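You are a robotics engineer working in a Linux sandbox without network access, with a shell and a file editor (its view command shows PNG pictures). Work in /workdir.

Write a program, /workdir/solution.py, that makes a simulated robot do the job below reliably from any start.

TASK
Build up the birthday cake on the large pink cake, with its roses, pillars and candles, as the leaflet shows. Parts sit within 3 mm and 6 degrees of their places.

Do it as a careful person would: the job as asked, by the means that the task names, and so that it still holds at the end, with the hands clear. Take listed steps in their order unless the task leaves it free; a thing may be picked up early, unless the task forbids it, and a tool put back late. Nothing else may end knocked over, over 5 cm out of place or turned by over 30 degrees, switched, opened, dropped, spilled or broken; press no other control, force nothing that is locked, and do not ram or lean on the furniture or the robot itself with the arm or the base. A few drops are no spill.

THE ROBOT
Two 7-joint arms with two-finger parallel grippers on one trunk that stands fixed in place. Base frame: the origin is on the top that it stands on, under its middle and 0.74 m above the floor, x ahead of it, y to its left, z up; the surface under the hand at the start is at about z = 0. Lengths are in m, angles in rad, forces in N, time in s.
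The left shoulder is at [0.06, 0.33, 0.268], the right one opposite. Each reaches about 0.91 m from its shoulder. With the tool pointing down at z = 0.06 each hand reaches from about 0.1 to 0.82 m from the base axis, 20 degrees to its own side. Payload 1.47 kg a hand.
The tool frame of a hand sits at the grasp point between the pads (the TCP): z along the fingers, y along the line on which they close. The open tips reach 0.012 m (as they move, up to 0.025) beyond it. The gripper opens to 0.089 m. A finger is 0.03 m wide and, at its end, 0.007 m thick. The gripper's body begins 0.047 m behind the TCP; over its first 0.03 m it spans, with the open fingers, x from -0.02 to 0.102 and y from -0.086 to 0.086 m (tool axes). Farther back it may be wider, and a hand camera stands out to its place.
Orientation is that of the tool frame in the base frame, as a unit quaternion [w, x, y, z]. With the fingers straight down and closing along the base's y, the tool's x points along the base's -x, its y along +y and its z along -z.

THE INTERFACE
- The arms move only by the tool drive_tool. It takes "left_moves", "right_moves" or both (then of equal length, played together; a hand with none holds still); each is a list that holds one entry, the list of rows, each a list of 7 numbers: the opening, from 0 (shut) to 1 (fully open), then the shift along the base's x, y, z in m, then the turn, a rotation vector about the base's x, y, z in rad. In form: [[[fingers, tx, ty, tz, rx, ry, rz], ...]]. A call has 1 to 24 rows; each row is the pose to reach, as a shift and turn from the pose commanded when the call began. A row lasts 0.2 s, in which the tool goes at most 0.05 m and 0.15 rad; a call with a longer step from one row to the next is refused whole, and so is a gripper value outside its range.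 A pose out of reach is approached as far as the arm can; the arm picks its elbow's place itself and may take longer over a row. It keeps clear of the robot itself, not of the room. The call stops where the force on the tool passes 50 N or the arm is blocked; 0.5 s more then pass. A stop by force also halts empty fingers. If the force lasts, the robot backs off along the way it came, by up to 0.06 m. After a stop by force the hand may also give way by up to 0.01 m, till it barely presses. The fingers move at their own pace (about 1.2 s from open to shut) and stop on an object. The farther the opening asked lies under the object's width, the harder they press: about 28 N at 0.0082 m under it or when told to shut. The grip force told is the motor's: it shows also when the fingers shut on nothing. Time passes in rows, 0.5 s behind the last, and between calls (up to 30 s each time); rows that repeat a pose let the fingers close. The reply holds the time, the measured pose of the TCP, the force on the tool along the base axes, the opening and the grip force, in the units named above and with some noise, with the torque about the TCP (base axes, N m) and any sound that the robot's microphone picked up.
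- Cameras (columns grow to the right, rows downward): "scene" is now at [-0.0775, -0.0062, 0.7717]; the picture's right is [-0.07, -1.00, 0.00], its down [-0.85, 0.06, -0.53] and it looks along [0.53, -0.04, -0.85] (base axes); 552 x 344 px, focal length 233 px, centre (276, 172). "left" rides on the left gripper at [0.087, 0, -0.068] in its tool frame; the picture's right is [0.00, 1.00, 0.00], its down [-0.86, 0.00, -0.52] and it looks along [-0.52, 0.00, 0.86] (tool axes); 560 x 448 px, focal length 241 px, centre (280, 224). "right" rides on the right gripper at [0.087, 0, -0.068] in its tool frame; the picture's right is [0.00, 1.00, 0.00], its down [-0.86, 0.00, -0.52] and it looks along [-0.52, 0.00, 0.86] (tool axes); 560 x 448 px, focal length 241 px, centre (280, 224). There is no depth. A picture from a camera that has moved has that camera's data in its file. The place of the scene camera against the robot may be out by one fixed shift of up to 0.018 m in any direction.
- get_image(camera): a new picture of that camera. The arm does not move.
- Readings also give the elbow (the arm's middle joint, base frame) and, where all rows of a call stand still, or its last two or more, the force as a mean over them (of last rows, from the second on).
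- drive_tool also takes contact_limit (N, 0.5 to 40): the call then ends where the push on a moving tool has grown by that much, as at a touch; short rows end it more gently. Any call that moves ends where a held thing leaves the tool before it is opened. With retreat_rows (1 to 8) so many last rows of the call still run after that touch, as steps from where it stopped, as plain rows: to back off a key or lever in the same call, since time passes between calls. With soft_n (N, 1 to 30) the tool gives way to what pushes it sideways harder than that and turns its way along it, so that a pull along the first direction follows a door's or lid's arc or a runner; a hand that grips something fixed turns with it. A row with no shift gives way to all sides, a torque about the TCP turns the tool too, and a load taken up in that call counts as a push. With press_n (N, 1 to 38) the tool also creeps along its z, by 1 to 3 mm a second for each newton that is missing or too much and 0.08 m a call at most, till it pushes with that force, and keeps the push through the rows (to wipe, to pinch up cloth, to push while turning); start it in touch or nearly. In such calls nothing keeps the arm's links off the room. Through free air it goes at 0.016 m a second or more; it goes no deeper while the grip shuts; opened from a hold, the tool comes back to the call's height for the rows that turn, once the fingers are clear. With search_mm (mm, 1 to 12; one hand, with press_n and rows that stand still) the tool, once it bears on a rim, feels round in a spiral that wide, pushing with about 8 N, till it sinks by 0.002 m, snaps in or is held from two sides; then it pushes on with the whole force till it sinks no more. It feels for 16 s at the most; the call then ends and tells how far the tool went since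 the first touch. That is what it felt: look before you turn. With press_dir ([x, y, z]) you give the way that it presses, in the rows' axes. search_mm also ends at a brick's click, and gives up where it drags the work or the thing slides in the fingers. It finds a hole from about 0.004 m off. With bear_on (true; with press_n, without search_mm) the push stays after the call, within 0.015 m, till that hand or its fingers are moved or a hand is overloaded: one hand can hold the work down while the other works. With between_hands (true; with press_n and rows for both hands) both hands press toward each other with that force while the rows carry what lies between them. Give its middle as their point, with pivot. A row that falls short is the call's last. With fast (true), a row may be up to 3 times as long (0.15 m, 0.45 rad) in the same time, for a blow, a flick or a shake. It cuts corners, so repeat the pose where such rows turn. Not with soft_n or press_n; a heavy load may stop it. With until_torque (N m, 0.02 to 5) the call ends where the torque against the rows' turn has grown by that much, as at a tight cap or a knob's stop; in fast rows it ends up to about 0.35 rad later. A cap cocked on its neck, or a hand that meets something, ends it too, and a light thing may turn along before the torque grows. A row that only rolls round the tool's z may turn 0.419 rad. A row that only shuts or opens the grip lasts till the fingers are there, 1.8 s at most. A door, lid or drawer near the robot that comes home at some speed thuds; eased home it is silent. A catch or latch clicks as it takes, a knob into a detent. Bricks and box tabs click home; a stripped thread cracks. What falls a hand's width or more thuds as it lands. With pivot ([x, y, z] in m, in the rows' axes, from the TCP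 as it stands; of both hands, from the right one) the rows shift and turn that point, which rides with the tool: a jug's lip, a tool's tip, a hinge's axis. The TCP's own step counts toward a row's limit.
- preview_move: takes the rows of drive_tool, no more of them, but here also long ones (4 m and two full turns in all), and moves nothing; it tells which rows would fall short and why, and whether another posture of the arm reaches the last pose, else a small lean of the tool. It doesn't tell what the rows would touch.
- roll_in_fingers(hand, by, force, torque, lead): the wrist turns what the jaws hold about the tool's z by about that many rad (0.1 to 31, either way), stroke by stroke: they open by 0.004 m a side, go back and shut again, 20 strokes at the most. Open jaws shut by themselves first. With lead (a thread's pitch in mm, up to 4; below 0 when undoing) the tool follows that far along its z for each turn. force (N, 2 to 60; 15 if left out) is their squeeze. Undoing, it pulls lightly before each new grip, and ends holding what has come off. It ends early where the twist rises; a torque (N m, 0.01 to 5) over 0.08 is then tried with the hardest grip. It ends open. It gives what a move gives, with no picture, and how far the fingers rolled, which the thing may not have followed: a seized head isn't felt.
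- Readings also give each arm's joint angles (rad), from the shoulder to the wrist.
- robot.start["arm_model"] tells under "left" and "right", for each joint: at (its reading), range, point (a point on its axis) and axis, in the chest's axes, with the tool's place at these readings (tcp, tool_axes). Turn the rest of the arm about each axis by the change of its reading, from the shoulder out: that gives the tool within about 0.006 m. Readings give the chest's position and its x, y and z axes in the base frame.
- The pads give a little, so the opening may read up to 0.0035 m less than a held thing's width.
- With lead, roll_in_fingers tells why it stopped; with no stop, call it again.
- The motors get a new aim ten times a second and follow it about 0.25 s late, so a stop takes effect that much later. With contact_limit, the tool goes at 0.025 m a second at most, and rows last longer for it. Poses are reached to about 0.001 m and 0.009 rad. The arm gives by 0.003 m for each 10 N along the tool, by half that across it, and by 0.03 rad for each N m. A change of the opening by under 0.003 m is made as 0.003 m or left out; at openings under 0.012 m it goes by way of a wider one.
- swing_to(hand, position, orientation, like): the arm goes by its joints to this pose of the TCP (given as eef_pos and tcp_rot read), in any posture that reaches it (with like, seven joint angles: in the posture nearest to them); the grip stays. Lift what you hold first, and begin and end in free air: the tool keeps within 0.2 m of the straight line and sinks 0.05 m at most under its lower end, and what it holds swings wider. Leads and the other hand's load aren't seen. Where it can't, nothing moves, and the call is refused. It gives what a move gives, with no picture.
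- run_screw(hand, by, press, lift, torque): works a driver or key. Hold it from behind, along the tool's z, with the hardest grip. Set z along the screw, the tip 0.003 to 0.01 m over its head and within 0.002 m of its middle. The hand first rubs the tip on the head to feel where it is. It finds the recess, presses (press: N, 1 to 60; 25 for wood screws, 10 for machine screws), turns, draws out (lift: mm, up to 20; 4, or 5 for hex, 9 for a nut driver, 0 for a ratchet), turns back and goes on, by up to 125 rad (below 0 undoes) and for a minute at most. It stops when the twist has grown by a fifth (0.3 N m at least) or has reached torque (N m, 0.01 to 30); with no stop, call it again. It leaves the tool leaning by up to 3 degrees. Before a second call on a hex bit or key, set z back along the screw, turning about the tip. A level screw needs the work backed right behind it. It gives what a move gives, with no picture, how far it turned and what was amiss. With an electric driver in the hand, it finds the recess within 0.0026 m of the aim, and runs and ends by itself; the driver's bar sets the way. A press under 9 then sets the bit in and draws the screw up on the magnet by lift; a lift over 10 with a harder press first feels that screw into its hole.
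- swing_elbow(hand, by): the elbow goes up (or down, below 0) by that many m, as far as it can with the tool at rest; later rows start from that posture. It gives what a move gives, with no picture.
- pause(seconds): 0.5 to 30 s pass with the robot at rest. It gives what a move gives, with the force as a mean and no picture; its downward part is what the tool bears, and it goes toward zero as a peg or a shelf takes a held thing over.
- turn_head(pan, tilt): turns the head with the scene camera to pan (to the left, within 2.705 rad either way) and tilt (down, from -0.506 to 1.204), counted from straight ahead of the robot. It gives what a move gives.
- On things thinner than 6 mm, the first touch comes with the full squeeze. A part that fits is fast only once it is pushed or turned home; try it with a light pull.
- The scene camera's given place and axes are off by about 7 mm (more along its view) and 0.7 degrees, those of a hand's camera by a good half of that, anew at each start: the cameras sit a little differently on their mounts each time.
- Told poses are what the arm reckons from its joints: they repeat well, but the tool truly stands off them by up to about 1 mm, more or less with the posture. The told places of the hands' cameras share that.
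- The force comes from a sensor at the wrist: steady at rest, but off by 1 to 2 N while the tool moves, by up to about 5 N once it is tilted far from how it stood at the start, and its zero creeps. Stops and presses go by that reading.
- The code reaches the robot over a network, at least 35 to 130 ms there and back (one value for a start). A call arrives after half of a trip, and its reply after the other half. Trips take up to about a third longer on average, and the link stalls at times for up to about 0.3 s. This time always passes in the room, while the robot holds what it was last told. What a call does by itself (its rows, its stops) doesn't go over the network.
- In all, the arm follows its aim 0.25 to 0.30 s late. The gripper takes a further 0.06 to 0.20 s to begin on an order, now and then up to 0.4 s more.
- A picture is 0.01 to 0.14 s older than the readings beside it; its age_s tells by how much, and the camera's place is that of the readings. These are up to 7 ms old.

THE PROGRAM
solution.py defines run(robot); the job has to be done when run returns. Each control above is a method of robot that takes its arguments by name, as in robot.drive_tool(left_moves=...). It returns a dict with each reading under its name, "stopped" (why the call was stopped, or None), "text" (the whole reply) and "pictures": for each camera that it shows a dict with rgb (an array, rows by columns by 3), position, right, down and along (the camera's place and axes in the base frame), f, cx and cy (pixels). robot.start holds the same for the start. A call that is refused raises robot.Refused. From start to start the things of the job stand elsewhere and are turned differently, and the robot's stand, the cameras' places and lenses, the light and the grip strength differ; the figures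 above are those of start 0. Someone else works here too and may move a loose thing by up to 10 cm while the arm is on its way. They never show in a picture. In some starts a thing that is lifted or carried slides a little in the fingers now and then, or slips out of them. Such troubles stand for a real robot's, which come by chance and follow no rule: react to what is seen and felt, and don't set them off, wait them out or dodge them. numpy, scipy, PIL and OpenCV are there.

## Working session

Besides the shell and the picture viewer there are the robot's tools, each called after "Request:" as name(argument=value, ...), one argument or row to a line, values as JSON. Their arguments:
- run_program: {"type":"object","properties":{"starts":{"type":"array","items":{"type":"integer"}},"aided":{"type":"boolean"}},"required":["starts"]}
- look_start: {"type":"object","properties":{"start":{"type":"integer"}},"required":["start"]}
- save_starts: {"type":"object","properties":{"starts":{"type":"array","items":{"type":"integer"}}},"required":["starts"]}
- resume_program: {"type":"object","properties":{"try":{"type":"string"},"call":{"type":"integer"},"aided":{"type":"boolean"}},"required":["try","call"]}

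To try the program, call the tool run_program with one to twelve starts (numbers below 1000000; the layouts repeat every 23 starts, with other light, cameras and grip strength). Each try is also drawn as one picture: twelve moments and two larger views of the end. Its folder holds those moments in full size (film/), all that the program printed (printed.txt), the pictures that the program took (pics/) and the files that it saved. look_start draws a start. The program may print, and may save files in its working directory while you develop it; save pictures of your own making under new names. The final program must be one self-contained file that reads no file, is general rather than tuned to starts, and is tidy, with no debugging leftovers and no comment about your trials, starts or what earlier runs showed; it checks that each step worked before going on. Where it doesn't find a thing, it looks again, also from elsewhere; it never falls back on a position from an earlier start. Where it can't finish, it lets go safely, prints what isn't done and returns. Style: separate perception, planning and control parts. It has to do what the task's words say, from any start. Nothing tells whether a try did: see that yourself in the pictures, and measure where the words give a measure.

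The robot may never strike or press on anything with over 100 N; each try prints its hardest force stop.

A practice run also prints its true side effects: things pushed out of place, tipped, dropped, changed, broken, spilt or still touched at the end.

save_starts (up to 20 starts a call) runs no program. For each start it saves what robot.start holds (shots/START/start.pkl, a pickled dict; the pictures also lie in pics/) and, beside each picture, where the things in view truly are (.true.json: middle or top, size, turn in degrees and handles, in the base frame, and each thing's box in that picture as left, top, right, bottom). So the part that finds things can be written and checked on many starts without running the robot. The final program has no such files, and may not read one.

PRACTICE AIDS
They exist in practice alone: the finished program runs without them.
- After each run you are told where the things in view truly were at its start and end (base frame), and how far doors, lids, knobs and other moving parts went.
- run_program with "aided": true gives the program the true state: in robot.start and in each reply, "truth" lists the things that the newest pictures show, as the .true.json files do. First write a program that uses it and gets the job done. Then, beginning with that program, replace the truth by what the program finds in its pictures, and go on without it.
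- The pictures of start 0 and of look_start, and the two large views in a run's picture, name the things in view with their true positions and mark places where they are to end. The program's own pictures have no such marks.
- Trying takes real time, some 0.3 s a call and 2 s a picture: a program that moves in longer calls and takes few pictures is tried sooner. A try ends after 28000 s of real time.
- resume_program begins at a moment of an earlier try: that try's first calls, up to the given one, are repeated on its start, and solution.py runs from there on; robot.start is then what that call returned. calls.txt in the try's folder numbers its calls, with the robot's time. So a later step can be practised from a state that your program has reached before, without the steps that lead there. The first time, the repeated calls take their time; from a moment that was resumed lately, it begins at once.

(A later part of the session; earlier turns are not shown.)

Request:
run_program(
  starts=[150,144,142,132,138,140,143,145,146,149,152,154],
  aided=false,
)

```text
start 150: the program ran to its end; ended at 1417 s after 928 calls; force stops 0; side effects: none; picture: runs/036_start150/film.png
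truly, at the start (base frame, m): large pink cake middle [0.451, -0.032, 0.049], turned 135.0 degrees; spiked cake pillar middle [0.559, -0.409, 0.011], turned -131.0 degrees; spiked cake pillar middle [0.692, -0.116, 0.021], turned -31.0 degrees; spiked cake pillar middle [0.634, -0.292, 0.027], turned 140.0 degrees; spiked cake pillar middle [0.665, -0.291, 0.021], turned -157.0 degrees; red sugar rose middle [0.471, -0.23, 0.029], turned -146.0 degrees; yellow sugar rose middle [0.617, -0.262, 0.029], turned 129.0 degrees; red sugar rose middle [0.784, -0.148, 0.016], turned -14.0 degrees; red sugar rose middle [0.69, -0.245, 0.029], turned 126.0 degrees; yellow sugar rose middle [0.555, 0.061, 0.029], turned -43.0 degrees; separator plate middle [0.586, -0.166, 0.03], turned 135.0 degrees; small white cake middle [0.203, 0.131, 0.066], turned 135.0 degrees; gold candle holder middle [0.232, 0.009, 0.027], turned 96.0 degrees; blue twist candle middle [0.38, 0.201, 0.039], turned 135.0 degrees; gold candle holder middle [0.341, 0.071, 0.027], turned -147.0 degrees; blue twist candle middle [0.345, 0.237, 0.039], turned 135.0 degrees
truly, at the end (base frame, m): large pink cake middle [0.451, -0.032, 0.049], turned 135.0 degrees; spiked cake pillar middle [0.451, -0.072, 0.101], turned 53.0 degrees; spiked cake pillar middle [0.451, 0.008, 0.101], turned -8.0 degrees; spiked cake pillar middle [0.491, -0.032, 0.101], turned -97.0 degrees; red sugar rose middle [0.398, 0.021, 0.086], turned 167.0 degrees; yellow sugar rose middle [0.378, -0.051, 0.086], turned 121.0 degrees; red sugar rose middle [0.524, -0.013, 0.086], turned -29.0 degrees; yellow sugar rose middle [0.504, -0.085, 0.086], turned 169.0 degrees; red sugar rose middle [0.432, -0.104, 0.086], turned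 163.0 degrees; yellow sugar rose middle [0.47, 0.041, 0.086], turned -164.0 degrees; small white cake middle [0.451, -0.032, 0.17], turned 136.0 degrees; gold candle holder middle [0.42, -0.032, 0.196], turned 35.0 degrees; blue twist candle middle [0.481, -0.031, 0.229], turned 84.0 degrees; gold candle holder middle [0.481, -0.031, 0.196], turned 72.0 degrees; blue twist candle middle [0.45, -0.002, 0.229], turned 125.0 degrees; gold candle holder middle [0.45, -0.002, 0.196], turned -27.0 degrees
The cake is built.

start 144: the program ran to its end; ended at 1436 s after 964 calls; force stops 0; side effects: none; picture: runs/036_start144/film.png
truly, at the start (base frame, m): large pink cake middle [0.519, 0.191, 0.049], turned 3.0 degrees; spiked cake pillar middle [0.535, -0.337, 0.011], turned 108.0 degrees; spiked cake pillar middle [0.489, -0.127, 0.021], turned 53.0 degrees; spiked cake pillar middle [0.586, -0.248, 0.02], turned -11.0 degrees; spiked cake pillar middle [0.325, -0.075, 0.011], turned -175.0 degrees; red sugar rose middle [0.398, -0.277, 0.019], turned -120.0 degrees; yellow sugar rose middle [0.457, -0.242, 0.029], turned 14.0 degrees; red sugar rose middle [0.435, -0.185, 0.029], turned 172.0 degrees; yellow sugar rose middle [0.633, -0.056, 0.029], turned 0.0 degrees; red sugar rose middle [0.611, -0.318, 0.011], turned -12.0 degrees; yellow sugar rose middle [0.617, -0.006, 0.029], turned -157.0 degrees; separator plate middle [0.505, -0.04, 0.03], turned 90.0 degrees; small white cake middle [0.445, 0.44, 0.066], turned 90.0 degrees; gold candle holder middle [0.273, 0.286, 0.008], turned 83.0 degrees; blue twist candle middle [0.62, 0.365, 0.039], turned 90.0 degrees; gold candle holder middle [0.363, 0.22, 0.027], turned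 -88.0 degrees
truly, at the end (base frame, m): large pink cake middle [0.519, 0.191, 0.049], turned 3.0 degrees; spiked cake pillar middle [0.492, 0.161, 0.101], turned -170.0 degrees; spiked cake pillar middle [0.546, 0.22, 0.101], turned 147.0 degrees; spiked cake pillar middle [0.489, 0.217, 0.101], turned 139.0 degrees; spiked cake pillar middle [0.549, 0.164, 0.101], turned -40.0 degrees; red sugar rose middle [0.484, 0.124, 0.086], turned 126.0 degrees; yellow sugar rose middle [0.559, 0.128, 0.086], turned 99.0 degrees; red sugar rose middle [0.478, 0.253, 0.086], turned -6.0 degrees; yellow sugar rose middle [0.554, 0.257, 0.086], turned -123.0 degrees; red sugar rose middle [0.594, 0.194, 0.086], turned 39.0 degrees; yellow sugar rose middle [0.444, 0.187, 0.086], turned -174.0 degrees; small white cake middle [0.52, 0.191, 0.17], turned 93.0 degrees; gold candle holder middle [0.542, 0.17, 0.196], turned 140.0 degrees; blue twist candle middle [0.54, 0.213, 0.229], turned 86.0 degrees; gold candle holder middle [0.498, 0.211, 0.196], turned 115.0 degrees; blue twist candle middle [0.5, 0.169, 0.229], turned -4.0 degrees
The cake is built.

start 142: the program ran to its end; ended at 1517 s after 1036 calls; force stops 0; side effects: none; picture: runs/036_start142/film.png
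truly, at the start (base frame, m): large pink cake middle [0.425, 0.157, 0.049], turned -90.0 degrees; spiked cake pillar middle [0.33, -0.004, 0.011], turned 177.0 degrees; spiked cake pillar middle [0.445, -0.194, 0.021], turned -35.0 degrees; spiked cake pillar middle [0.368, -0.047, 0.046], turned 27.0 degrees; spiked cake pillar middle [0.607, -0.28, 0.036], turned 52.0 degrees; red sugar rose middle [0.604, 0.022, 0.029], turned -162.0 degrees; yellow sugar rose middle [0.488, -0.168, 0.029], turned -160.0 degrees; red sugar rose middle [0.443, -0.262, 0.029], turned -82.0 degrees; yellow sugar rose middle [0.591, -0.066, 0.021], turned -115.0 degrees; red sugar rose middle [0.557, -0.276, 0.019], turned 152.0 degrees; yellow sugar rose middle [0.646, 0.147, 0.029], turned 5.0 degrees; separator plate middle [0.505, -0.04, 0.03], turned 90.0 degrees; small white cake middle [0.445, 0.44, 0.066], turned 90.0 degrees; gold candle holder middle [0.646, 0.22, 0.027], turned 166.0 degrees; blue twist candle middle [0.62, 0.365, 0.039], turned 90.0 degrees; gold candle holder middle [0.573, 0.293, 0.027], turned 15.0 degrees
truly, at the end (base frame, m): large pink cake middle [0.425, 0.157, 0.049], turned -90.0 degrees; spiked cake pillar middle [0.454, 0.185, 0.101], turned 0.0 degrees; spiked cake pillar middle [0.396, 0.185, 0.101], turned 138.0 degrees; yellow sugar rose middle [0.36, 0.119, 0.086], turned -178.0 degrees; red sugar rose middle [0.36, 0.195, 0.086], turned -47.0 degrees; yellow sugar rose middle [0.491, 0.119, 0.086], turned 12.0 degrees; red sugar rose middle [0.49, 0.195, 0.086], turned 94.0 degrees; yellow sugar rose middle [0.424, 0.232, 0.086], turned 52.0 degrees; small white cake middle [0.426, 0.157, 0.17], turned 91.0 degrees; gold candle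 holder middle [0.405, 0.135, 0.196], turned 129.0 degrees; blue twist candle middle [0.446, 0.178, 0.228], turned -141.0 degrees; gold candle holder middle [0.446, 0.178, 0.196], turned 114.0 degrees; blue twist candle middle [0.447, 0.136, 0.229], turned 144.0 degrees; gold candle holder middle [0.403, 0.177, 0.196], turned 19.0 degrees; blue twist candle middle [0.404, 0.177, 0.228], turned 174.0 degrees; gold candle holder middle [0.448, 0.136, 0.196], turned -110.0 degrees
The cake is built.

start 132: the program ran to its end; ended at 1286 s after 837 calls; force stops 0; side effects: none; picture: runs/036_start132/film.png
truly, at the start (base frame, m): large pink cake middle [0.465, -0.033, 0.049], turned 136.0 degrees; spiked cake pillar middle [0.685, -0.357, 0.021], turned -1.0 degrees; spiked cake pillar middle [0.653, -0.301, 0.021], turned 58.0 degrees; spiked cake pillar middle [0.689, -0.258, 0.021], turned -136.0 degrees; spiked cake pillar middle [0.626, -0.268, 0.021], turned 88.0 degrees; red sugar rose middle [0.659, -0.409, 0.029], turned 71.0 degrees; yellow sugar rose middle [0.587, -0.34, 0.029], turned -159.0 degrees; red sugar rose middle [0.658, -0.005, 0.019], turned 109.0 degrees; yellow sugar rose middle [0.66, -0.073, 0.029], turned 53.0 degrees; red sugar rose middle [0.747, -0.313, 0.029], turned -111.0 degrees; yellow sugar rose middle [0.503, -0.219, 0.029], turned -70.0 degrees; separator plate middle [0.602, -0.165, 0.03], turned 136.0 degrees; small white cake middle [0.215, 0.125, 0.066], turned 136.0 degrees; gold candle holder middle [0.328, 0.093, 0.027], turned 61.0 degrees; blue twist candle middle [0.39, 0.199, 0.039], turned 136.0 degrees; gold candle holder middle [0.271, -0.066, 0.017], turned 92.0 degrees
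truly, at the end (base frame, m): large pink cake middle [0.465, -0.033, 0.049], turned 136.0 degrees; spiked cake pillar middle [0.425, -0.033, 0.101], turned 121.0 degrees; spiked cake pillar middle [0.505, -0.032, 0.101], turned -111.0 degrees; spiked cake pillar middle [0.465, 0.007, 0.101], turned 166.0 degrees; red sugar rose middle [0.447, -0.106, 0.086], turned 111.0 degrees; red sugar rose middle [0.537, -0.012, 0.086], turned -16.0 degrees; yellow sugar rose middle [0.483, 0.04, 0.086], turned 30.0 degrees; red sugar rose middle [0.411, 0.019, 0.086], turned -4.0 degrees; yellow sugar rose middle [0.393, -0.054, 0.086], turned 59.0 degrees; small white cake middle [0.466, -0.033, 0.17], turned 135.0 degrees; gold candle holder middle [0.435, -0.033, 0.196], turned 36.0 degrees; blue twist candle middle [0.496, -0.032, 0.229], turned 174.0 degrees; gold candle holder middle [0.466, -0.002, 0.196], turned 23.0 degrees; blue twist candle middle [0.466, -0.002, 0.229], turned -126.0 degrees; gold candle holder middle [0.466, -0.063, 0.196], turned -135.0 degrees; blue twist candle middle [0.466, -0.063, 0.229], turned 69.0 degrees
The cake is built.

start 138: the program ran to its end; ended at 1164 s after 842 calls; force stops 0; side effects: none; picture: runs/036_start138/film.png
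truly, at the start (base frame, m): large pink cake middle [0.456, -0.016, 0.049], turned 134.0 degrees; spiked cake pillar middle [0.681, -0.339, 0.021], turned 29.0 degrees; spiked cake pillar middle [0.679, -0.394, 0.036], turned 171.0 degrees; spiked cake pillar middle [0.6, -0.216, 0.021], turned -135.0 degrees; spiked cake pillar middle [0.489, -0.196, 0.021], turned -62.0 degrees; red sugar rose middle [0.602, 0.039, 0.029], turned -90.0 degrees; yellow sugar rose middle [0.756, -0.119, 0.029], turned -81.0 degrees; red sugar rose middle [0.691, -0.298, 0.029], turned -112.0 degrees; yellow sugar rose middle [0.753, -0.299, 0.029], turned -87.0 degrees; red sugar rose middle [0.42, -0.187, 0.029], turned -119.0 degrees; yellow sugar rose middle [0.82, -0.173, 0.019], turned 124.0 degrees; separator plate middle [0.662, -0.074, 0.03], turned 43.0 degrees; small white cake middle [0.213, 0.153, 0.066], turned 134.0 degrees; gold candle holder middle [0.575, 0.068, 0.027], turned 122.0 degrees; blue twist candle middle [0.392, 0.219, 0.039], turned 134.0 degrees; gold candle holder middle [0.264, -0.017, 0.027], turned -87.0 degrees
truly, at the end (base frame, m): large pink cake middle [0.456, -0.016, 0.049], turned 134.0 degrees; spiked cake pillar middle [0.457, 0.024, 0.101], turned -101.0 degrees; spiked cake pillar middle [0.417, -0.016, 0.101], turned -32.0 degrees; spiked cake pillar middle [0.497, -0.017, 0.101], turned -117.0 degrees; red sugar rose middle [0.435, -0.088, 0.086], turned -142.0 degrees; yellow sugar rose middle [0.478, 0.056, 0.086], turned -1.0 degrees; red sugar rose middle [0.529, 0.001, 0.086], turned -54.0 degrees; yellow sugar rose middle [0.384, -0.034, 0.086], turned 129.0 degrees; red sugar rose middle [0.405, 0.038, 0.086], turned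 -152.0 degrees; yellow sugar rose middle [0.508, -0.071, 0.086], turned 111.0 degrees; small white cake middle [0.458, -0.016, 0.17], turned 133.0 degrees; gold candle holder middle [0.459, 0.014, 0.196], turned -47.0 degrees; blue twist candle middle [0.459, 0.013, 0.229], turned 94.0 degrees; gold candle holder middle [0.488, -0.017, 0.196], turned -62.0 degrees; blue twist candle middle [0.427, -0.016, 0.229], turned 170.0 degrees; gold candle holder middle [0.457, -0.047, 0.196], turned 34.0 degrees
The cake is built.

start 140: the program ran to its end; ended at 1348 s after 941 calls; force stops 0; side effects: none; picture: runs/036_start140/film.png
truly, at the start (base frame, m): large pink cake middle [0.462, 0.155, 0.049], turned 0.0 degrees; spiked cake pillar middle [0.672, -0.207, 0.013], turned 110.0 degrees; spiked cake pillar middle [0.375, -0.003, 0.021], turned 103.0 degrees; spiked cake pillar middle [0.424, -0.15, 0.021], turned 175.0 degrees; spiked cake pillar middle [0.323, -0.065, 0.011], turned -179.0 degrees; red sugar rose middle [0.528, -0.149, 0.029], turned 17.0 degrees; yellow sugar rose middle [0.611, -0.272, 0.029], turned -80.0 degrees; red sugar rose middle [0.583, -0.167, 0.025], turned -175.0 degrees; yellow sugar rose middle [0.48, -0.148, 0.029], turned -40.0 degrees; red sugar rose middle [0.619, -0.008, 0.029], turned -45.0 degrees; yellow sugar rose middle [0.494, -0.201, 0.029], turned 118.0 degrees; separator plate middle [0.51, -0.041, 0.03], turned 88.0 degrees; small white cake middle [0.468, 0.441, 0.066], turned 88.0 degrees; gold candle holder middle [0.653, 0.299, 0.027], turned 177.0 degrees; blue twist candle middle [0.64, 0.359, 0.039], turned 88.0 degrees; gold candle holder middle [0.627, 0.252, 0.027],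 turned -130.0 degrees
truly, at the end (base frame, m): large pink cake middle [0.462, 0.155, 0.049], turned 0.0 degrees; spiked cake pillar middle [0.49, 0.184, 0.101], turned -82.0 degrees; spiked cake pillar middle [0.433, 0.183, 0.101], turned 157.0 degrees; red sugar rose middle [0.424, 0.09, 0.086], turned -4.0 degrees; red sugar rose middle [0.537, 0.155, 0.086], turned -89.0 degrees; yellow sugar rose middle [0.386, 0.154, 0.086], turned -128.0 degrees; red sugar rose middle [0.425, 0.219, 0.086], turned -64.0 degrees; yellow sugar rose middle [0.499, 0.221, 0.086], turned 109.0 degrees; small white cake middle [0.462, 0.155, 0.17], turned 89.0 degrees; gold candle holder middle [0.441, 0.176, 0.196], turned 141.0 degrees; blue twist candle middle [0.441, 0.176, 0.229], turned 0.0 degrees; blue twist candle middle [0.441, 0.133, 0.229], turned 104.0 degrees; gold candle holder middle [0.482, 0.134, 0.196], turned -163.0 degrees; blue twist candle middle [0.483, 0.133, 0.229], turned 23.0 degrees; gold candle holder middle [0.483, 0.177, 0.196], turned 79.0 degrees; blue twist candle middle [0.483, 0.177, 0.229], turned -161.0 degrees
The cake is built.

start 143: the program ran to its end; ended at 1385 s after 926 calls; force stops 0; side effects: none; picture: runs/036_start143/film.png
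truly, at the start (base frame, m): large pink cake middle [0.466, -0.041, 0.049], turned 135.0 degrees; spiked cake pillar middle [0.653, -0.27, 0.022], turned -107.0 degrees; spiked cake pillar middle [0.692, -0.072, 0.021], turned 37.0 degrees; spiked cake pillar middle [0.596, -0.256, 0.022], turned -54.0 degrees; spiked cake pillar middle [0.475, -0.296, 0.011], turned -147.0 degrees; red sugar rose middle [0.726, -0.339, 0.029], turned 93.0 degrees; yellow sugar rose middle [0.787, -0.143, 0.019], turned 7.0 degrees; red sugar rose middle [0.676, -0.14, 0.021], turned 82.0 degrees; yellow sugar rose middle [0.655, -0.43, 0.029], turned 159.0 degrees; red sugar rose middle [0.691, -0.375, 0.029], turned 88.0 degrees; yellow sugar rose middle [0.738, -0.288, 0.029], turned -49.0 degrees; separator plate middle [0.6, -0.176, 0.03], turned 135.0 degrees; small white cake middle [0.218, 0.122, 0.066], turned 135.0 degrees; gold candle holder middle [0.4, 0.155, 0.027], turned 156.0 degrees; blue twist candle middle [0.395, 0.192, 0.039], turned 135.0 degrees; gold candle holder middle [0.269, -0.035, 0.027], turned 51.0 degrees
truly, at the end (base frame, m): large pink cake middle [0.466, -0.041, 0.049], turned 135.0 degrees; spiked cake pillar middle [0.466, -0.001, 0.101], turned -73.0 degrees; spiked cake pillar middle [0.506, -0.041, 0.101], turned -114.0 degrees; red sugar rose middle [0.413, 0.012, 0.086], turned -151.0 degrees; red sugar rose middle [0.539, -0.022, 0.086], turned 82.0 degrees; yellow sugar rose middle [0.485, 0.032, 0.086], turned -22.0 degrees; red sugar rose middle [0.447, -0.114, 0.086], turned 139.0 degrees; yellow sugar rose middle [0.393, -0.061, 0.086], turned -77.0 degrees; small white cake middle [0.466, -0.041, 0.17], turned 135.0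 degrees; gold candle holder middle [0.467, -0.011, 0.196], turned -173.0 degrees; blue twist candle middle [0.467, -0.011, 0.229], turned -171.0 degrees; gold candle holder middle [0.436, -0.041, 0.196], turned -170.0 degrees; blue twist candle middle [0.437, -0.042, 0.229], turned 96.0 degrees; blue twist candle middle [0.466, -0.072, 0.229], turned -113.0 degrees; cake leaflet middle [0.473, -0.504, 0.133], turned 139.0 degrees; slate grey cake board middle [0.466, -0.041, 0.023], turned 135.0 degrees
The cake is built.

start 145: the program ran to its end; ended at 1348 s after 913 calls; force stops 0; side effects: none; picture: runs/036_start145/film.png
truly, at the start (base frame, m): large pink cake middle [0.466, -0.032, 0.049], turned 135.0 degrees; spiked cake pillar middle [0.786, -0.33, 0.014], turned 105.0 degrees; spiked cake pillar middle [0.541, -0.328, 0.036], turned -30.0 degrees; spiked cake pillar middle [0.49, -0.235, 0.021], turned 179.0 degrees; spiked cake pillar middle [0.635, -0.45, 0.011], turned 77.0 degrees; red sugar rose middle [0.73, -0.368, 0.019], turned 4.0 degrees; yellow sugar rose middle [0.682, -0.083, 0.029], turned 3.0 degrees; red sugar rose middle [0.632, -0.277, 0.029], turned -166.0 degrees; yellow sugar rose middle [0.683, -0.322, 0.029], turned 12.0 degrees; red sugar rose middle [0.613, 0.043, 0.019], turned -163.0 degrees; yellow sugar rose middle [0.712, -0.285, 0.029], turned -96.0 degrees; separator plate middle [0.602, -0.165, 0.03], turned 135.0 degrees; small white cake middle [0.218, 0.129, 0.066], turned 135.0 degrees; gold candle holder middle [0.354, -0.191, 0.017], turned -170.0 degrees; blue twist candle middle [0.394, 0.201, 0.039], turned 135.0 degrees; gold candle holder middle [0.577, 0.063, 0.018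], turned -50.0 degrees
truly, at the end (base frame, m): large pink cake middle [0.467, -0.032, 0.049], turned 135.0 degrees; spiked cake pillar middle [0.467, 0.008, 0.101], turned 70.0 degrees; spiked cake pillar middle [0.426, -0.032, 0.101], turned 38.0 degrees; spiked cake pillar middle [0.507, -0.032, 0.101], turned -67.0 degrees; red sugar rose middle [0.447, -0.104, 0.086], turned -52.0 degrees; yellow sugar rose middle [0.52, -0.084, 0.086], turned -16.0 degrees; red sugar rose middle [0.413, 0.021, 0.086], turned -69.0 degrees; yellow sugar rose middle [0.485, 0.041, 0.086], turned 63.0 degrees; red sugar rose middle [0.539, -0.012, 0.086], turned 119.0 degrees; yellow sugar rose middle [0.394, -0.051, 0.086], turned -60.0 degrees; small white cake middle [0.467, -0.032, 0.17], turned 135.0 degrees; gold candle holder middle [0.497, -0.032, 0.196], turned -100.0 degrees; blue twist candle middle [0.467, -0.002, 0.229], turned 84.0 degrees; gold candle holder middle [0.468, -0.062, 0.196], turned 148.0 degrees; blue twist candle middle [0.436, -0.032, 0.229], turned 175.0 degrees; gold candle holder middle [0.437, -0.032, 0.196], turned -142.0 degrees
The cake is built.

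start 146: the program ran to its end; ended at 1345 s after 899 calls; force stops 0; side effects: none; picture: runs/036_start146/film.png
truly, at the start (base frame, m): large pink cake middle [0.463, -0.032, 0.049], turned 135.0 degrees; spiked cake pillar middle [0.611, -0.394, 0.019], turned -96.0 degrees; spiked cake pillar middle [0.695, -0.33, 0.021], turned 139.0 degrees; spiked cake pillar middle [0.76, -0.457, 0.011], turned 132.0 degrees; spiked cake pillar middle [0.49, -0.204, 0.021], turned -112.0 degrees; red sugar rose middle [0.865, -0.23, 0.019], turned 158.0 degrees; yellow sugar rose middle [0.651, -0.302, 0.029], turned -22.0 degrees; red sugar rose middle [0.73, -0.188, 0.024], turned -74.0 degrees; yellow sugar rose middle [0.701, -0.05, 0.019], turned 97.0 degrees; red sugar rose middle [0.703, -0.266, 0.029], turned -13.0 degrees; yellow sugar rose middle [0.662, -0.227, 0.029], turned 166.0 degrees; separator plate middle [0.598, -0.166, 0.03], turned 135.0 degrees; small white cake middle [0.216, 0.131, 0.066], turned 135.0 degrees; gold candle holder middle [0.337, 0.089, 0.027], turned -152.0 degrees; blue twist candle middle [0.392, 0.202, 0.039], turned 135.0 degrees; gold candle holder middle [0.486, 0.156, 0.027], turned 160.0 degrees
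truly, at the end (base frame, m): large pink cake middle [0.463, -0.032, 0.049], turned 135.0 degrees; spiked cake pillar middle [0.503, -0.032, 0.101], turned -137.0 degrees; spiked cake pillar middle [0.423, -0.032, 0.101], turned -37.0 degrees; spiked cake pillar middle [0.463, 0.009, 0.101], turned -7.0 degrees; red sugar rose middle [0.411, 0.022, 0.086], turned -72.0 degrees; yellow sugar rose middle [0.391, -0.051, 0.086], turned 45.0 degrees; red sugar rose middle [0.536, -0.013, 0.086], turned 3.0 degrees; red sugar rose middle [0.444, -0.104, 0.086], turned 13.0 degrees; yellow sugar rose middle [0.483, 0.041, 0.086], turned -139.0 degrees; small white cake middle [0.464, -0.031, 0.17], turned 135.0 degrees; gold candle holder middle [0.464, -0.002, 0.196], turned -176.0 degrees; blue twist candle middle [0.494, -0.03, 0.229], turned 173.0 degrees; gold candle holder middle [0.463, -0.061, 0.196], turned 94.0 degrees; blue twist candle middle [0.464, -0.001, 0.229], turned 166.0 degrees; gold candle holder middle [0.433, -0.031, 0.196], turned -124.0 degrees; blue twist candle middle [0.462, -0.061, 0.229], turned 64.0 degrees
The cake is built.

start 149: the program ran to its end; ended at 1296 s after 891 calls; force stops 0; side effects: none; picture: runs/036_start149/film.png
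truly, at the start (base frame, m): large pink cake middle [0.502, 0.144, 0.049], turned 90.0 degrees; spiked cake pillar middle [0.505, -0.169, 0.022], turned 158.0 degrees; spiked cake pillar middle [0.428, -0.249, 0.021], turned -16.0 degrees; spiked cake pillar middle [0.323, -0.181, 0.011], turned 7.0 degrees; spiked cake pillar middle [0.329, 0.222, 0.011], turned -10.0 degrees; red sugar rose middle [0.641, -0.156, 0.029], turned -30.0 degrees; yellow sugar rose middle [0.428, -0.163, 0.029], turned 142.0 degrees; red sugar rose middle [0.514, -0.258, 0.029], turned 28.0 degrees; yellow sugar rose middle [0.584, -0.272, 0.029], turned -38.0 degrees; red sugar rose middle [0.659, -0.259, 0.019], turned -54.0 degrees; yellow sugar rose middle [0.66, 0.088, 0.019], turned 26.0 degrees; separator plate middle [0.503, -0.046, 0.03], turned 90.0 degrees; small white cake middle [0.441, 0.434, 0.066], turned 90.0 degrees; gold candle holder middle [0.597, 0.304, 0.027], turned -2.0 degrees; blue twist candle middle [0.616, 0.36, 0.039], turned 90.0 degrees; gold candle holder middle [0.651, 0.25, 0.027], turned -21.0 degrees
truly, at the end (base frame, m): large pink cake middle [0.502, 0.144, 0.049], turned 90.0 degrees; spiked cake pillar middle [0.531, 0.172, 0.101], turned 49.0 degrees; spiked cake pillar middle [0.474, 0.172, 0.101], turned -44.0 degrees; red sugar rose middle [0.567, 0.107, 0.086], turned 104.0 degrees; yellow sugar rose middle [0.437, 0.181, 0.086], turned 126.0 degrees; red sugar rose middle [0.438, 0.107, 0.086], turned -4.0 degrees; yellow sugar rose middle [0.568, 0.182, 0.086], turned 72.0 degrees; red sugar rose middle [0.502, 0.219, 0.086], turned 122.0 degrees; small white cake middle [0.504, 0.144, 0.17], turned 92.0 degrees; gold candle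 holder middle [0.481, 0.165, 0.196], turned -76.0 degrees; blue twist candle middle [0.481, 0.165, 0.229], turned -4.0 degrees; gold candle holder middle [0.483, 0.123, 0.196], turned 20.0 degrees; blue twist candle middle [0.523, 0.167, 0.229], turned -139.0 degrees; gold candle holder middle [0.524, 0.167, 0.196], turned -116.0 degrees; blue twist candle middle [0.483, 0.123, 0.229], turned 55.0 degrees; gold candle holder middle [0.526, 0.124, 0.196], turned 118.0 degrees
The cake is built.

start 152: the program ran to its end; ended at 1309 s after 790 calls; force stops 0; side effects: none; picture: runs/036_start152/film.png
truly, at the start (base frame, m): large pink cake middle [0.455, -0.001, 0.049], turned 49.0 degrees; spiked cake pillar middle [0.531, -0.358, 0.011], turned -155.0 degrees; spiked cake pillar middle [0.708, -0.265, 0.021], turned -161.0 degrees; spiked cake pillar middle [0.678, -0.075, 0.021], turned 83.0 degrees; spiked cake pillar middle [0.747, -0.346, 0.019], turned 29.0 degrees; red sugar rose middle [0.844, -0.208, 0.029], turned -79.0 degrees; yellow sugar rose middle [0.633, -0.045, 0.029], turned -34.0 degrees; red sugar rose middle [0.652, -0.414, 0.029], turned 13.0 degrees; yellow sugar rose middle [0.784, -0.245, 0.025], turned -33.0 degrees; red sugar rose middle [0.616, -0.302, 0.029], turned -62.0 degrees; yellow sugar rose middle [0.396, -0.173, 0.029], turned 168.0 degrees; separator plate middle [0.595, -0.167, 0.03], turned 135.0 degrees; small white cake middle [0.213, 0.13, 0.066], turned 135.0 degrees; gold candle holder middle [0.431, 0.214, 0.017], turned 179.0 degrees; blue twist candle middle [0.39, 0.201, 0.039], turned 135.0 degrees; blue twist candle middle [0.354, 0.236, 0.039], turned 135.0 degrees
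truly, at the end (base frame, m): large pink cake middle [0.455, -0.001, 0.049], turned 49.0 degrees; red sugar rose middle [0.382, 0.013, 0.086], turned 17.0 degrees; yellow sugar rose middle [0.407, -0.057, 0.086], turned 117.0 degrees; red sugar rose middle [0.481, -0.072, 0.086], turned -27.0 degrees; yellow sugar rose middle [0.431, 0.07, 0.086], turned -84.0 degrees; small white cake middle [0.456, -0.001, 0.17], turned 140.0 degrees; gold candle holder middle [0.458, -0.032, 0.196], turned 116.0 degrees; gold candle holder middle [0.114, 0.017, 0.008], turned 119.0 degrees; gold candle holder middle [0.454, 0.029, 0.196], turned -8.0 degrees; slate grey cake board middle [0.46, -0.033, 0.023], turned 135.0 degrees; cake leaflet middle [0.413, -0.509, 0.133], turned 124.0 degrees
Stopped: no way to take a holder.
Not in place: holder, candle, candle, candle, candle.

start 154: the program ran to its end; ended at 1342 s after 919 calls; force stops 0; side effects: none; picture: runs/036_start154/film.png
truly, at the start (base frame, m): large pink cake middle [0.463, -0.032, 0.049], turned 135.0 degrees; spiked cake pillar middle [0.828, -0.269, 0.036], turned 31.0 degrees; spiked cake pillar middle [0.641, -0.263, 0.022], turned 140.0 degrees; spiked cake pillar middle [0.777, -0.31, 0.022], turned 136.0 degrees; spiked cake pillar middle [0.47, -0.337, 0.011], turned 60.0 degrees; red sugar rose middle [0.696, -0.089, 0.029], turned 29.0 degrees; yellow sugar rose middle [0.67, -0.331, 0.029], turned 26.0 degrees; red sugar rose middle [0.809, -0.159, 0.019], turned -51.0 degrees; yellow sugar rose middle [0.633, -0.42, 0.019], turned 164.0 degrees; red sugar rose middle [0.658, -0.109, 0.029], turned -50.0 degrees; yellow sugar rose middle [0.733, -0.185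, 0.024], turned -40.0 degrees; separator plate middle [0.598, -0.166, 0.03], turned 135.0 degrees; small white cake middle [0.216, 0.131, 0.066], turned 135.0 degrees; gold candle holder middle [0.619, 0.01, 0.027], turned -157.0 degrees; blue twist candle middle [0.392, 0.202, 0.039], turned 135.0 degrees; gold candle holder middle [0.327, 0.03, 0.027], turned -98.0 degrees
truly, at the end (base frame, m): large pink cake middle [0.463, -0.032, 0.049], turned 135.0 degrees; spiked cake pillar middle [0.423, -0.032, 0.101], turned 129.0 degrees; spiked cake pillar middle [0.503, -0.032, 0.101], turned 143.0 degrees; spiked cake pillar middle [0.463, 0.008, 0.101], turned 129.0 degrees; red sugar rose middle [0.444, -0.104, 0.086], turned 87.0 degrees; yellow sugar rose middle [0.482, 0.041, 0.086], turned -64.0 degrees; yellow sugar rose middle [0.516, -0.084, 0.086], turned -143.0 degrees; red sugar rose middle [0.41, 0.022, 0.086], turned -139.0 degrees; yellow sugar rose middle [0.391, -0.051, 0.086], turned -31.0 degrees; small white cake middle [0.464, -0.032, 0.17], turned 135.0 degrees; gold candle holder middle [0.433, -0.031, 0.196], turned 113.0 degrees; blue twist candle middle [0.464, -0.003, 0.229], turned 174.0 degrees; gold candle holder middle [0.494, -0.033, 0.196], turned 144.0 degrees; blue twist candle middle [0.433, -0.031, 0.229], turned -113.0 degrees; gold candle holder middle [0.464, -0.002, 0.196], turned -166.0 degrees; blue twist candle middle [0.463, -0.062, 0.229], turned 62.0 degrees
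The cake is built.
```

View /workdir/runs/036_start152/film.png

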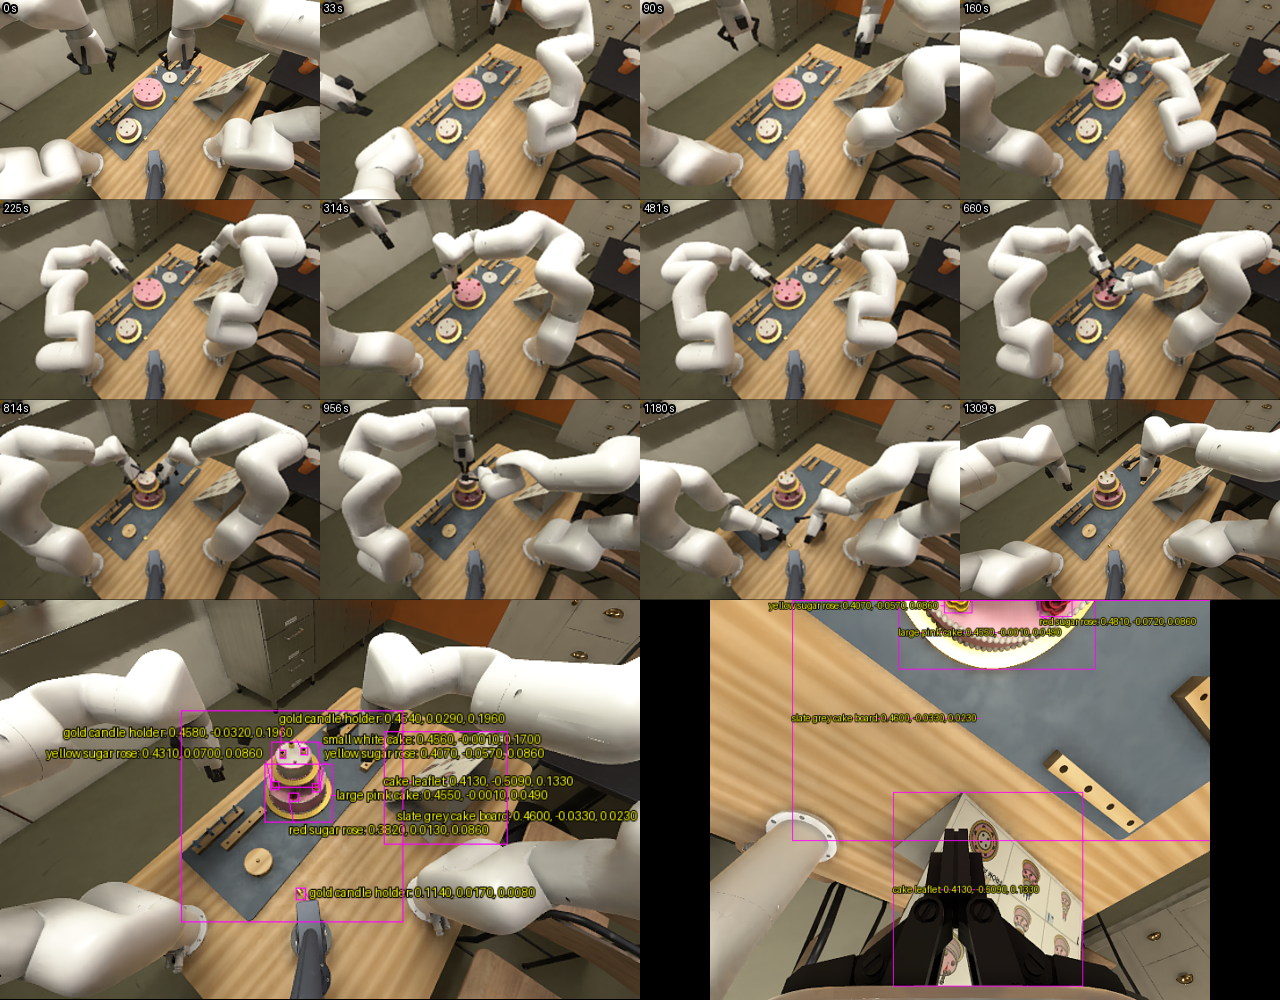

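```bash
cd /workdir; ls runs/036_start152 runs/036_start152/film; ls runs/036_start152/pics | wc -l; tail -n 130 runs/036_start152/calls.txt | cut -c1-170; ls shots | head -40
```

```text
runs/036_start152:
calls.txt
film
film.png
pics
printed.txt
solution.py

runs/036_start152/film:
00_0s.png
01_33s.png
02_90s.png
03_160s.png
04_225s.png
05_314s.png
06_481s.png
07_660s.png
08_814s.png
09_956s.png
10_1180s.png
11_1309s.png
344
660 1019.4 s drive_tool
661 1020.7 s drive_tool
662 1022.2 s drive_tool
663 1023.2 s drive_tool
664 1024.4 s pause
665 1024.5 s get_image
666 1024.7 s get_image
667 1032.9 s swing_to
668 1034.3 s swing_to
669 1035.4 s pause
670 1035.5 s get_image
671 1040.3 s swing_to
672 1041.5 s pause
673 1041.6 s get_image
674 1045.1 s drive_tool
675 1047.8 s swing_to
676 1048.9 s pause
677 1049.2 s get_image
678 1050.6 s drive_tool
679 1052.9 s drive_tool
680 1054.4 s drive_tool
681 1055.7 s drive_tool
682 1056.8 s drive_tool
683 1057.9 s pause
684 1060.6 s swing_to
685 1062.1 s drive_tool
686 1063.2 s pause
687 1063.3 s get_image
688 1065.6 s swing_to
689 1067.6 s swing_to
690 1068.8 s pause
691 1068.9 s get_image
692 1071.0 s drive_tool
693 1072.5 s drive_tool
694 1076.4 s drive_tool
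695 1077.3 s drive_tool
696 1078.8 s drive_tool
697 1079.8 s drive_tool
698 1081.1 s drive_tool
699 1082.2 s drive_tool
700 1083.3 s pause
701 1083.5 s get_image
702 1083.6 s get_image
703 1092.2 s drive_tool
704 1093.7 s swing_to
705 1096.2 s swing_to
706 1097.4 s drive_tool
707 1101.3 s drive_tool
708 1105.2 s drive_tool
709 1106.9 s drive_tool
710 1109.2 s swing_to
711 1111.0 s swing_to
712 1112.8 s swing_to
713 1113.9 s pause
714 1114.0 s get_image
715 1115.9 s swing_to
716 1117.8 s swing_to
717 1119.7 s swing_to
718 1120.9 s pause
719 1121.0 s get_image
720 1132.8 s swing_to
721 1133.9 s pause
722 1134.1 s get_image
723 1137.8 s swing_to
724 1138.9 s pause
725 1139.0 s get_image
726 1150.2 s swing_to
727 1151.3 s pause
728 1151.4 s get_image
729 1152.5 s swing_to
730 1153.6 s pause
731 1153.7 s get_image
732 1165.3 s swing_to
733 1166.5 s pause
734 1166.6 s get_image
735 1167.7 s swing_to
736 1168.8 s pause
737 1168.9 s get_image
738 1180.2 s swing_to
739 1181.3 s pause
740 1181.4 s get_image
741 1182.5 s swing_to
742 1183.6 s pause
743 1183.8 s get_image
744 1195.3 s swing_to
745 1196.5 s pause
746 1196.6 s get_image
747 1197.7 s swing_to
748 1198.8 s pause
749 1199.0 s get_image
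750 1210.5 s swing_to
751 1211.6 s pause
752 1211.8 s get_image
753 1212.8 s swing_to
754 1214.0 s pause
755 1214.1 s get_image
756 1226.1 s swing_to
757 1227.2 s pause
758 1227.3 s get_image
759 1228.4 s swing_to
760 1229.5 s pause
761 1229.7 s get_image
762 1241.3 s swing_to
763 1242.4 s pause
764 1242.6 s get_image
765 1243.7 s swing_to
766 1244.8 s pause
767 1244.9 s get_image
768 1256.7 s swing_to
769 1257.8 s pause
770 1258.0 s get_image
771 1259.0 s swing_to
772 1260.2 s pause
773 1260.3 s get_image
774 1272.4 s swing_to
775 1273.5 s pause
776 1273.7 s get_image
777 1274.7 s swing_to
778 1275.9 s pause
779 1276.0 s get_image
780 1287.7 s swing_to
781 1288.8 s pause
782 1288.9 s get_image
783 1290.0 s swing_to
784 1291.1 s pause
785 1291.2 s get_image
786 1303.4 s swing_to
787 1305.3 s swing_to
788 1307.2 s swing_to
789 1309.3 s swing_to
0
1
10
11
12
13
14
15
16
17
18
19
2
3
4
5
6
7
8
9
```

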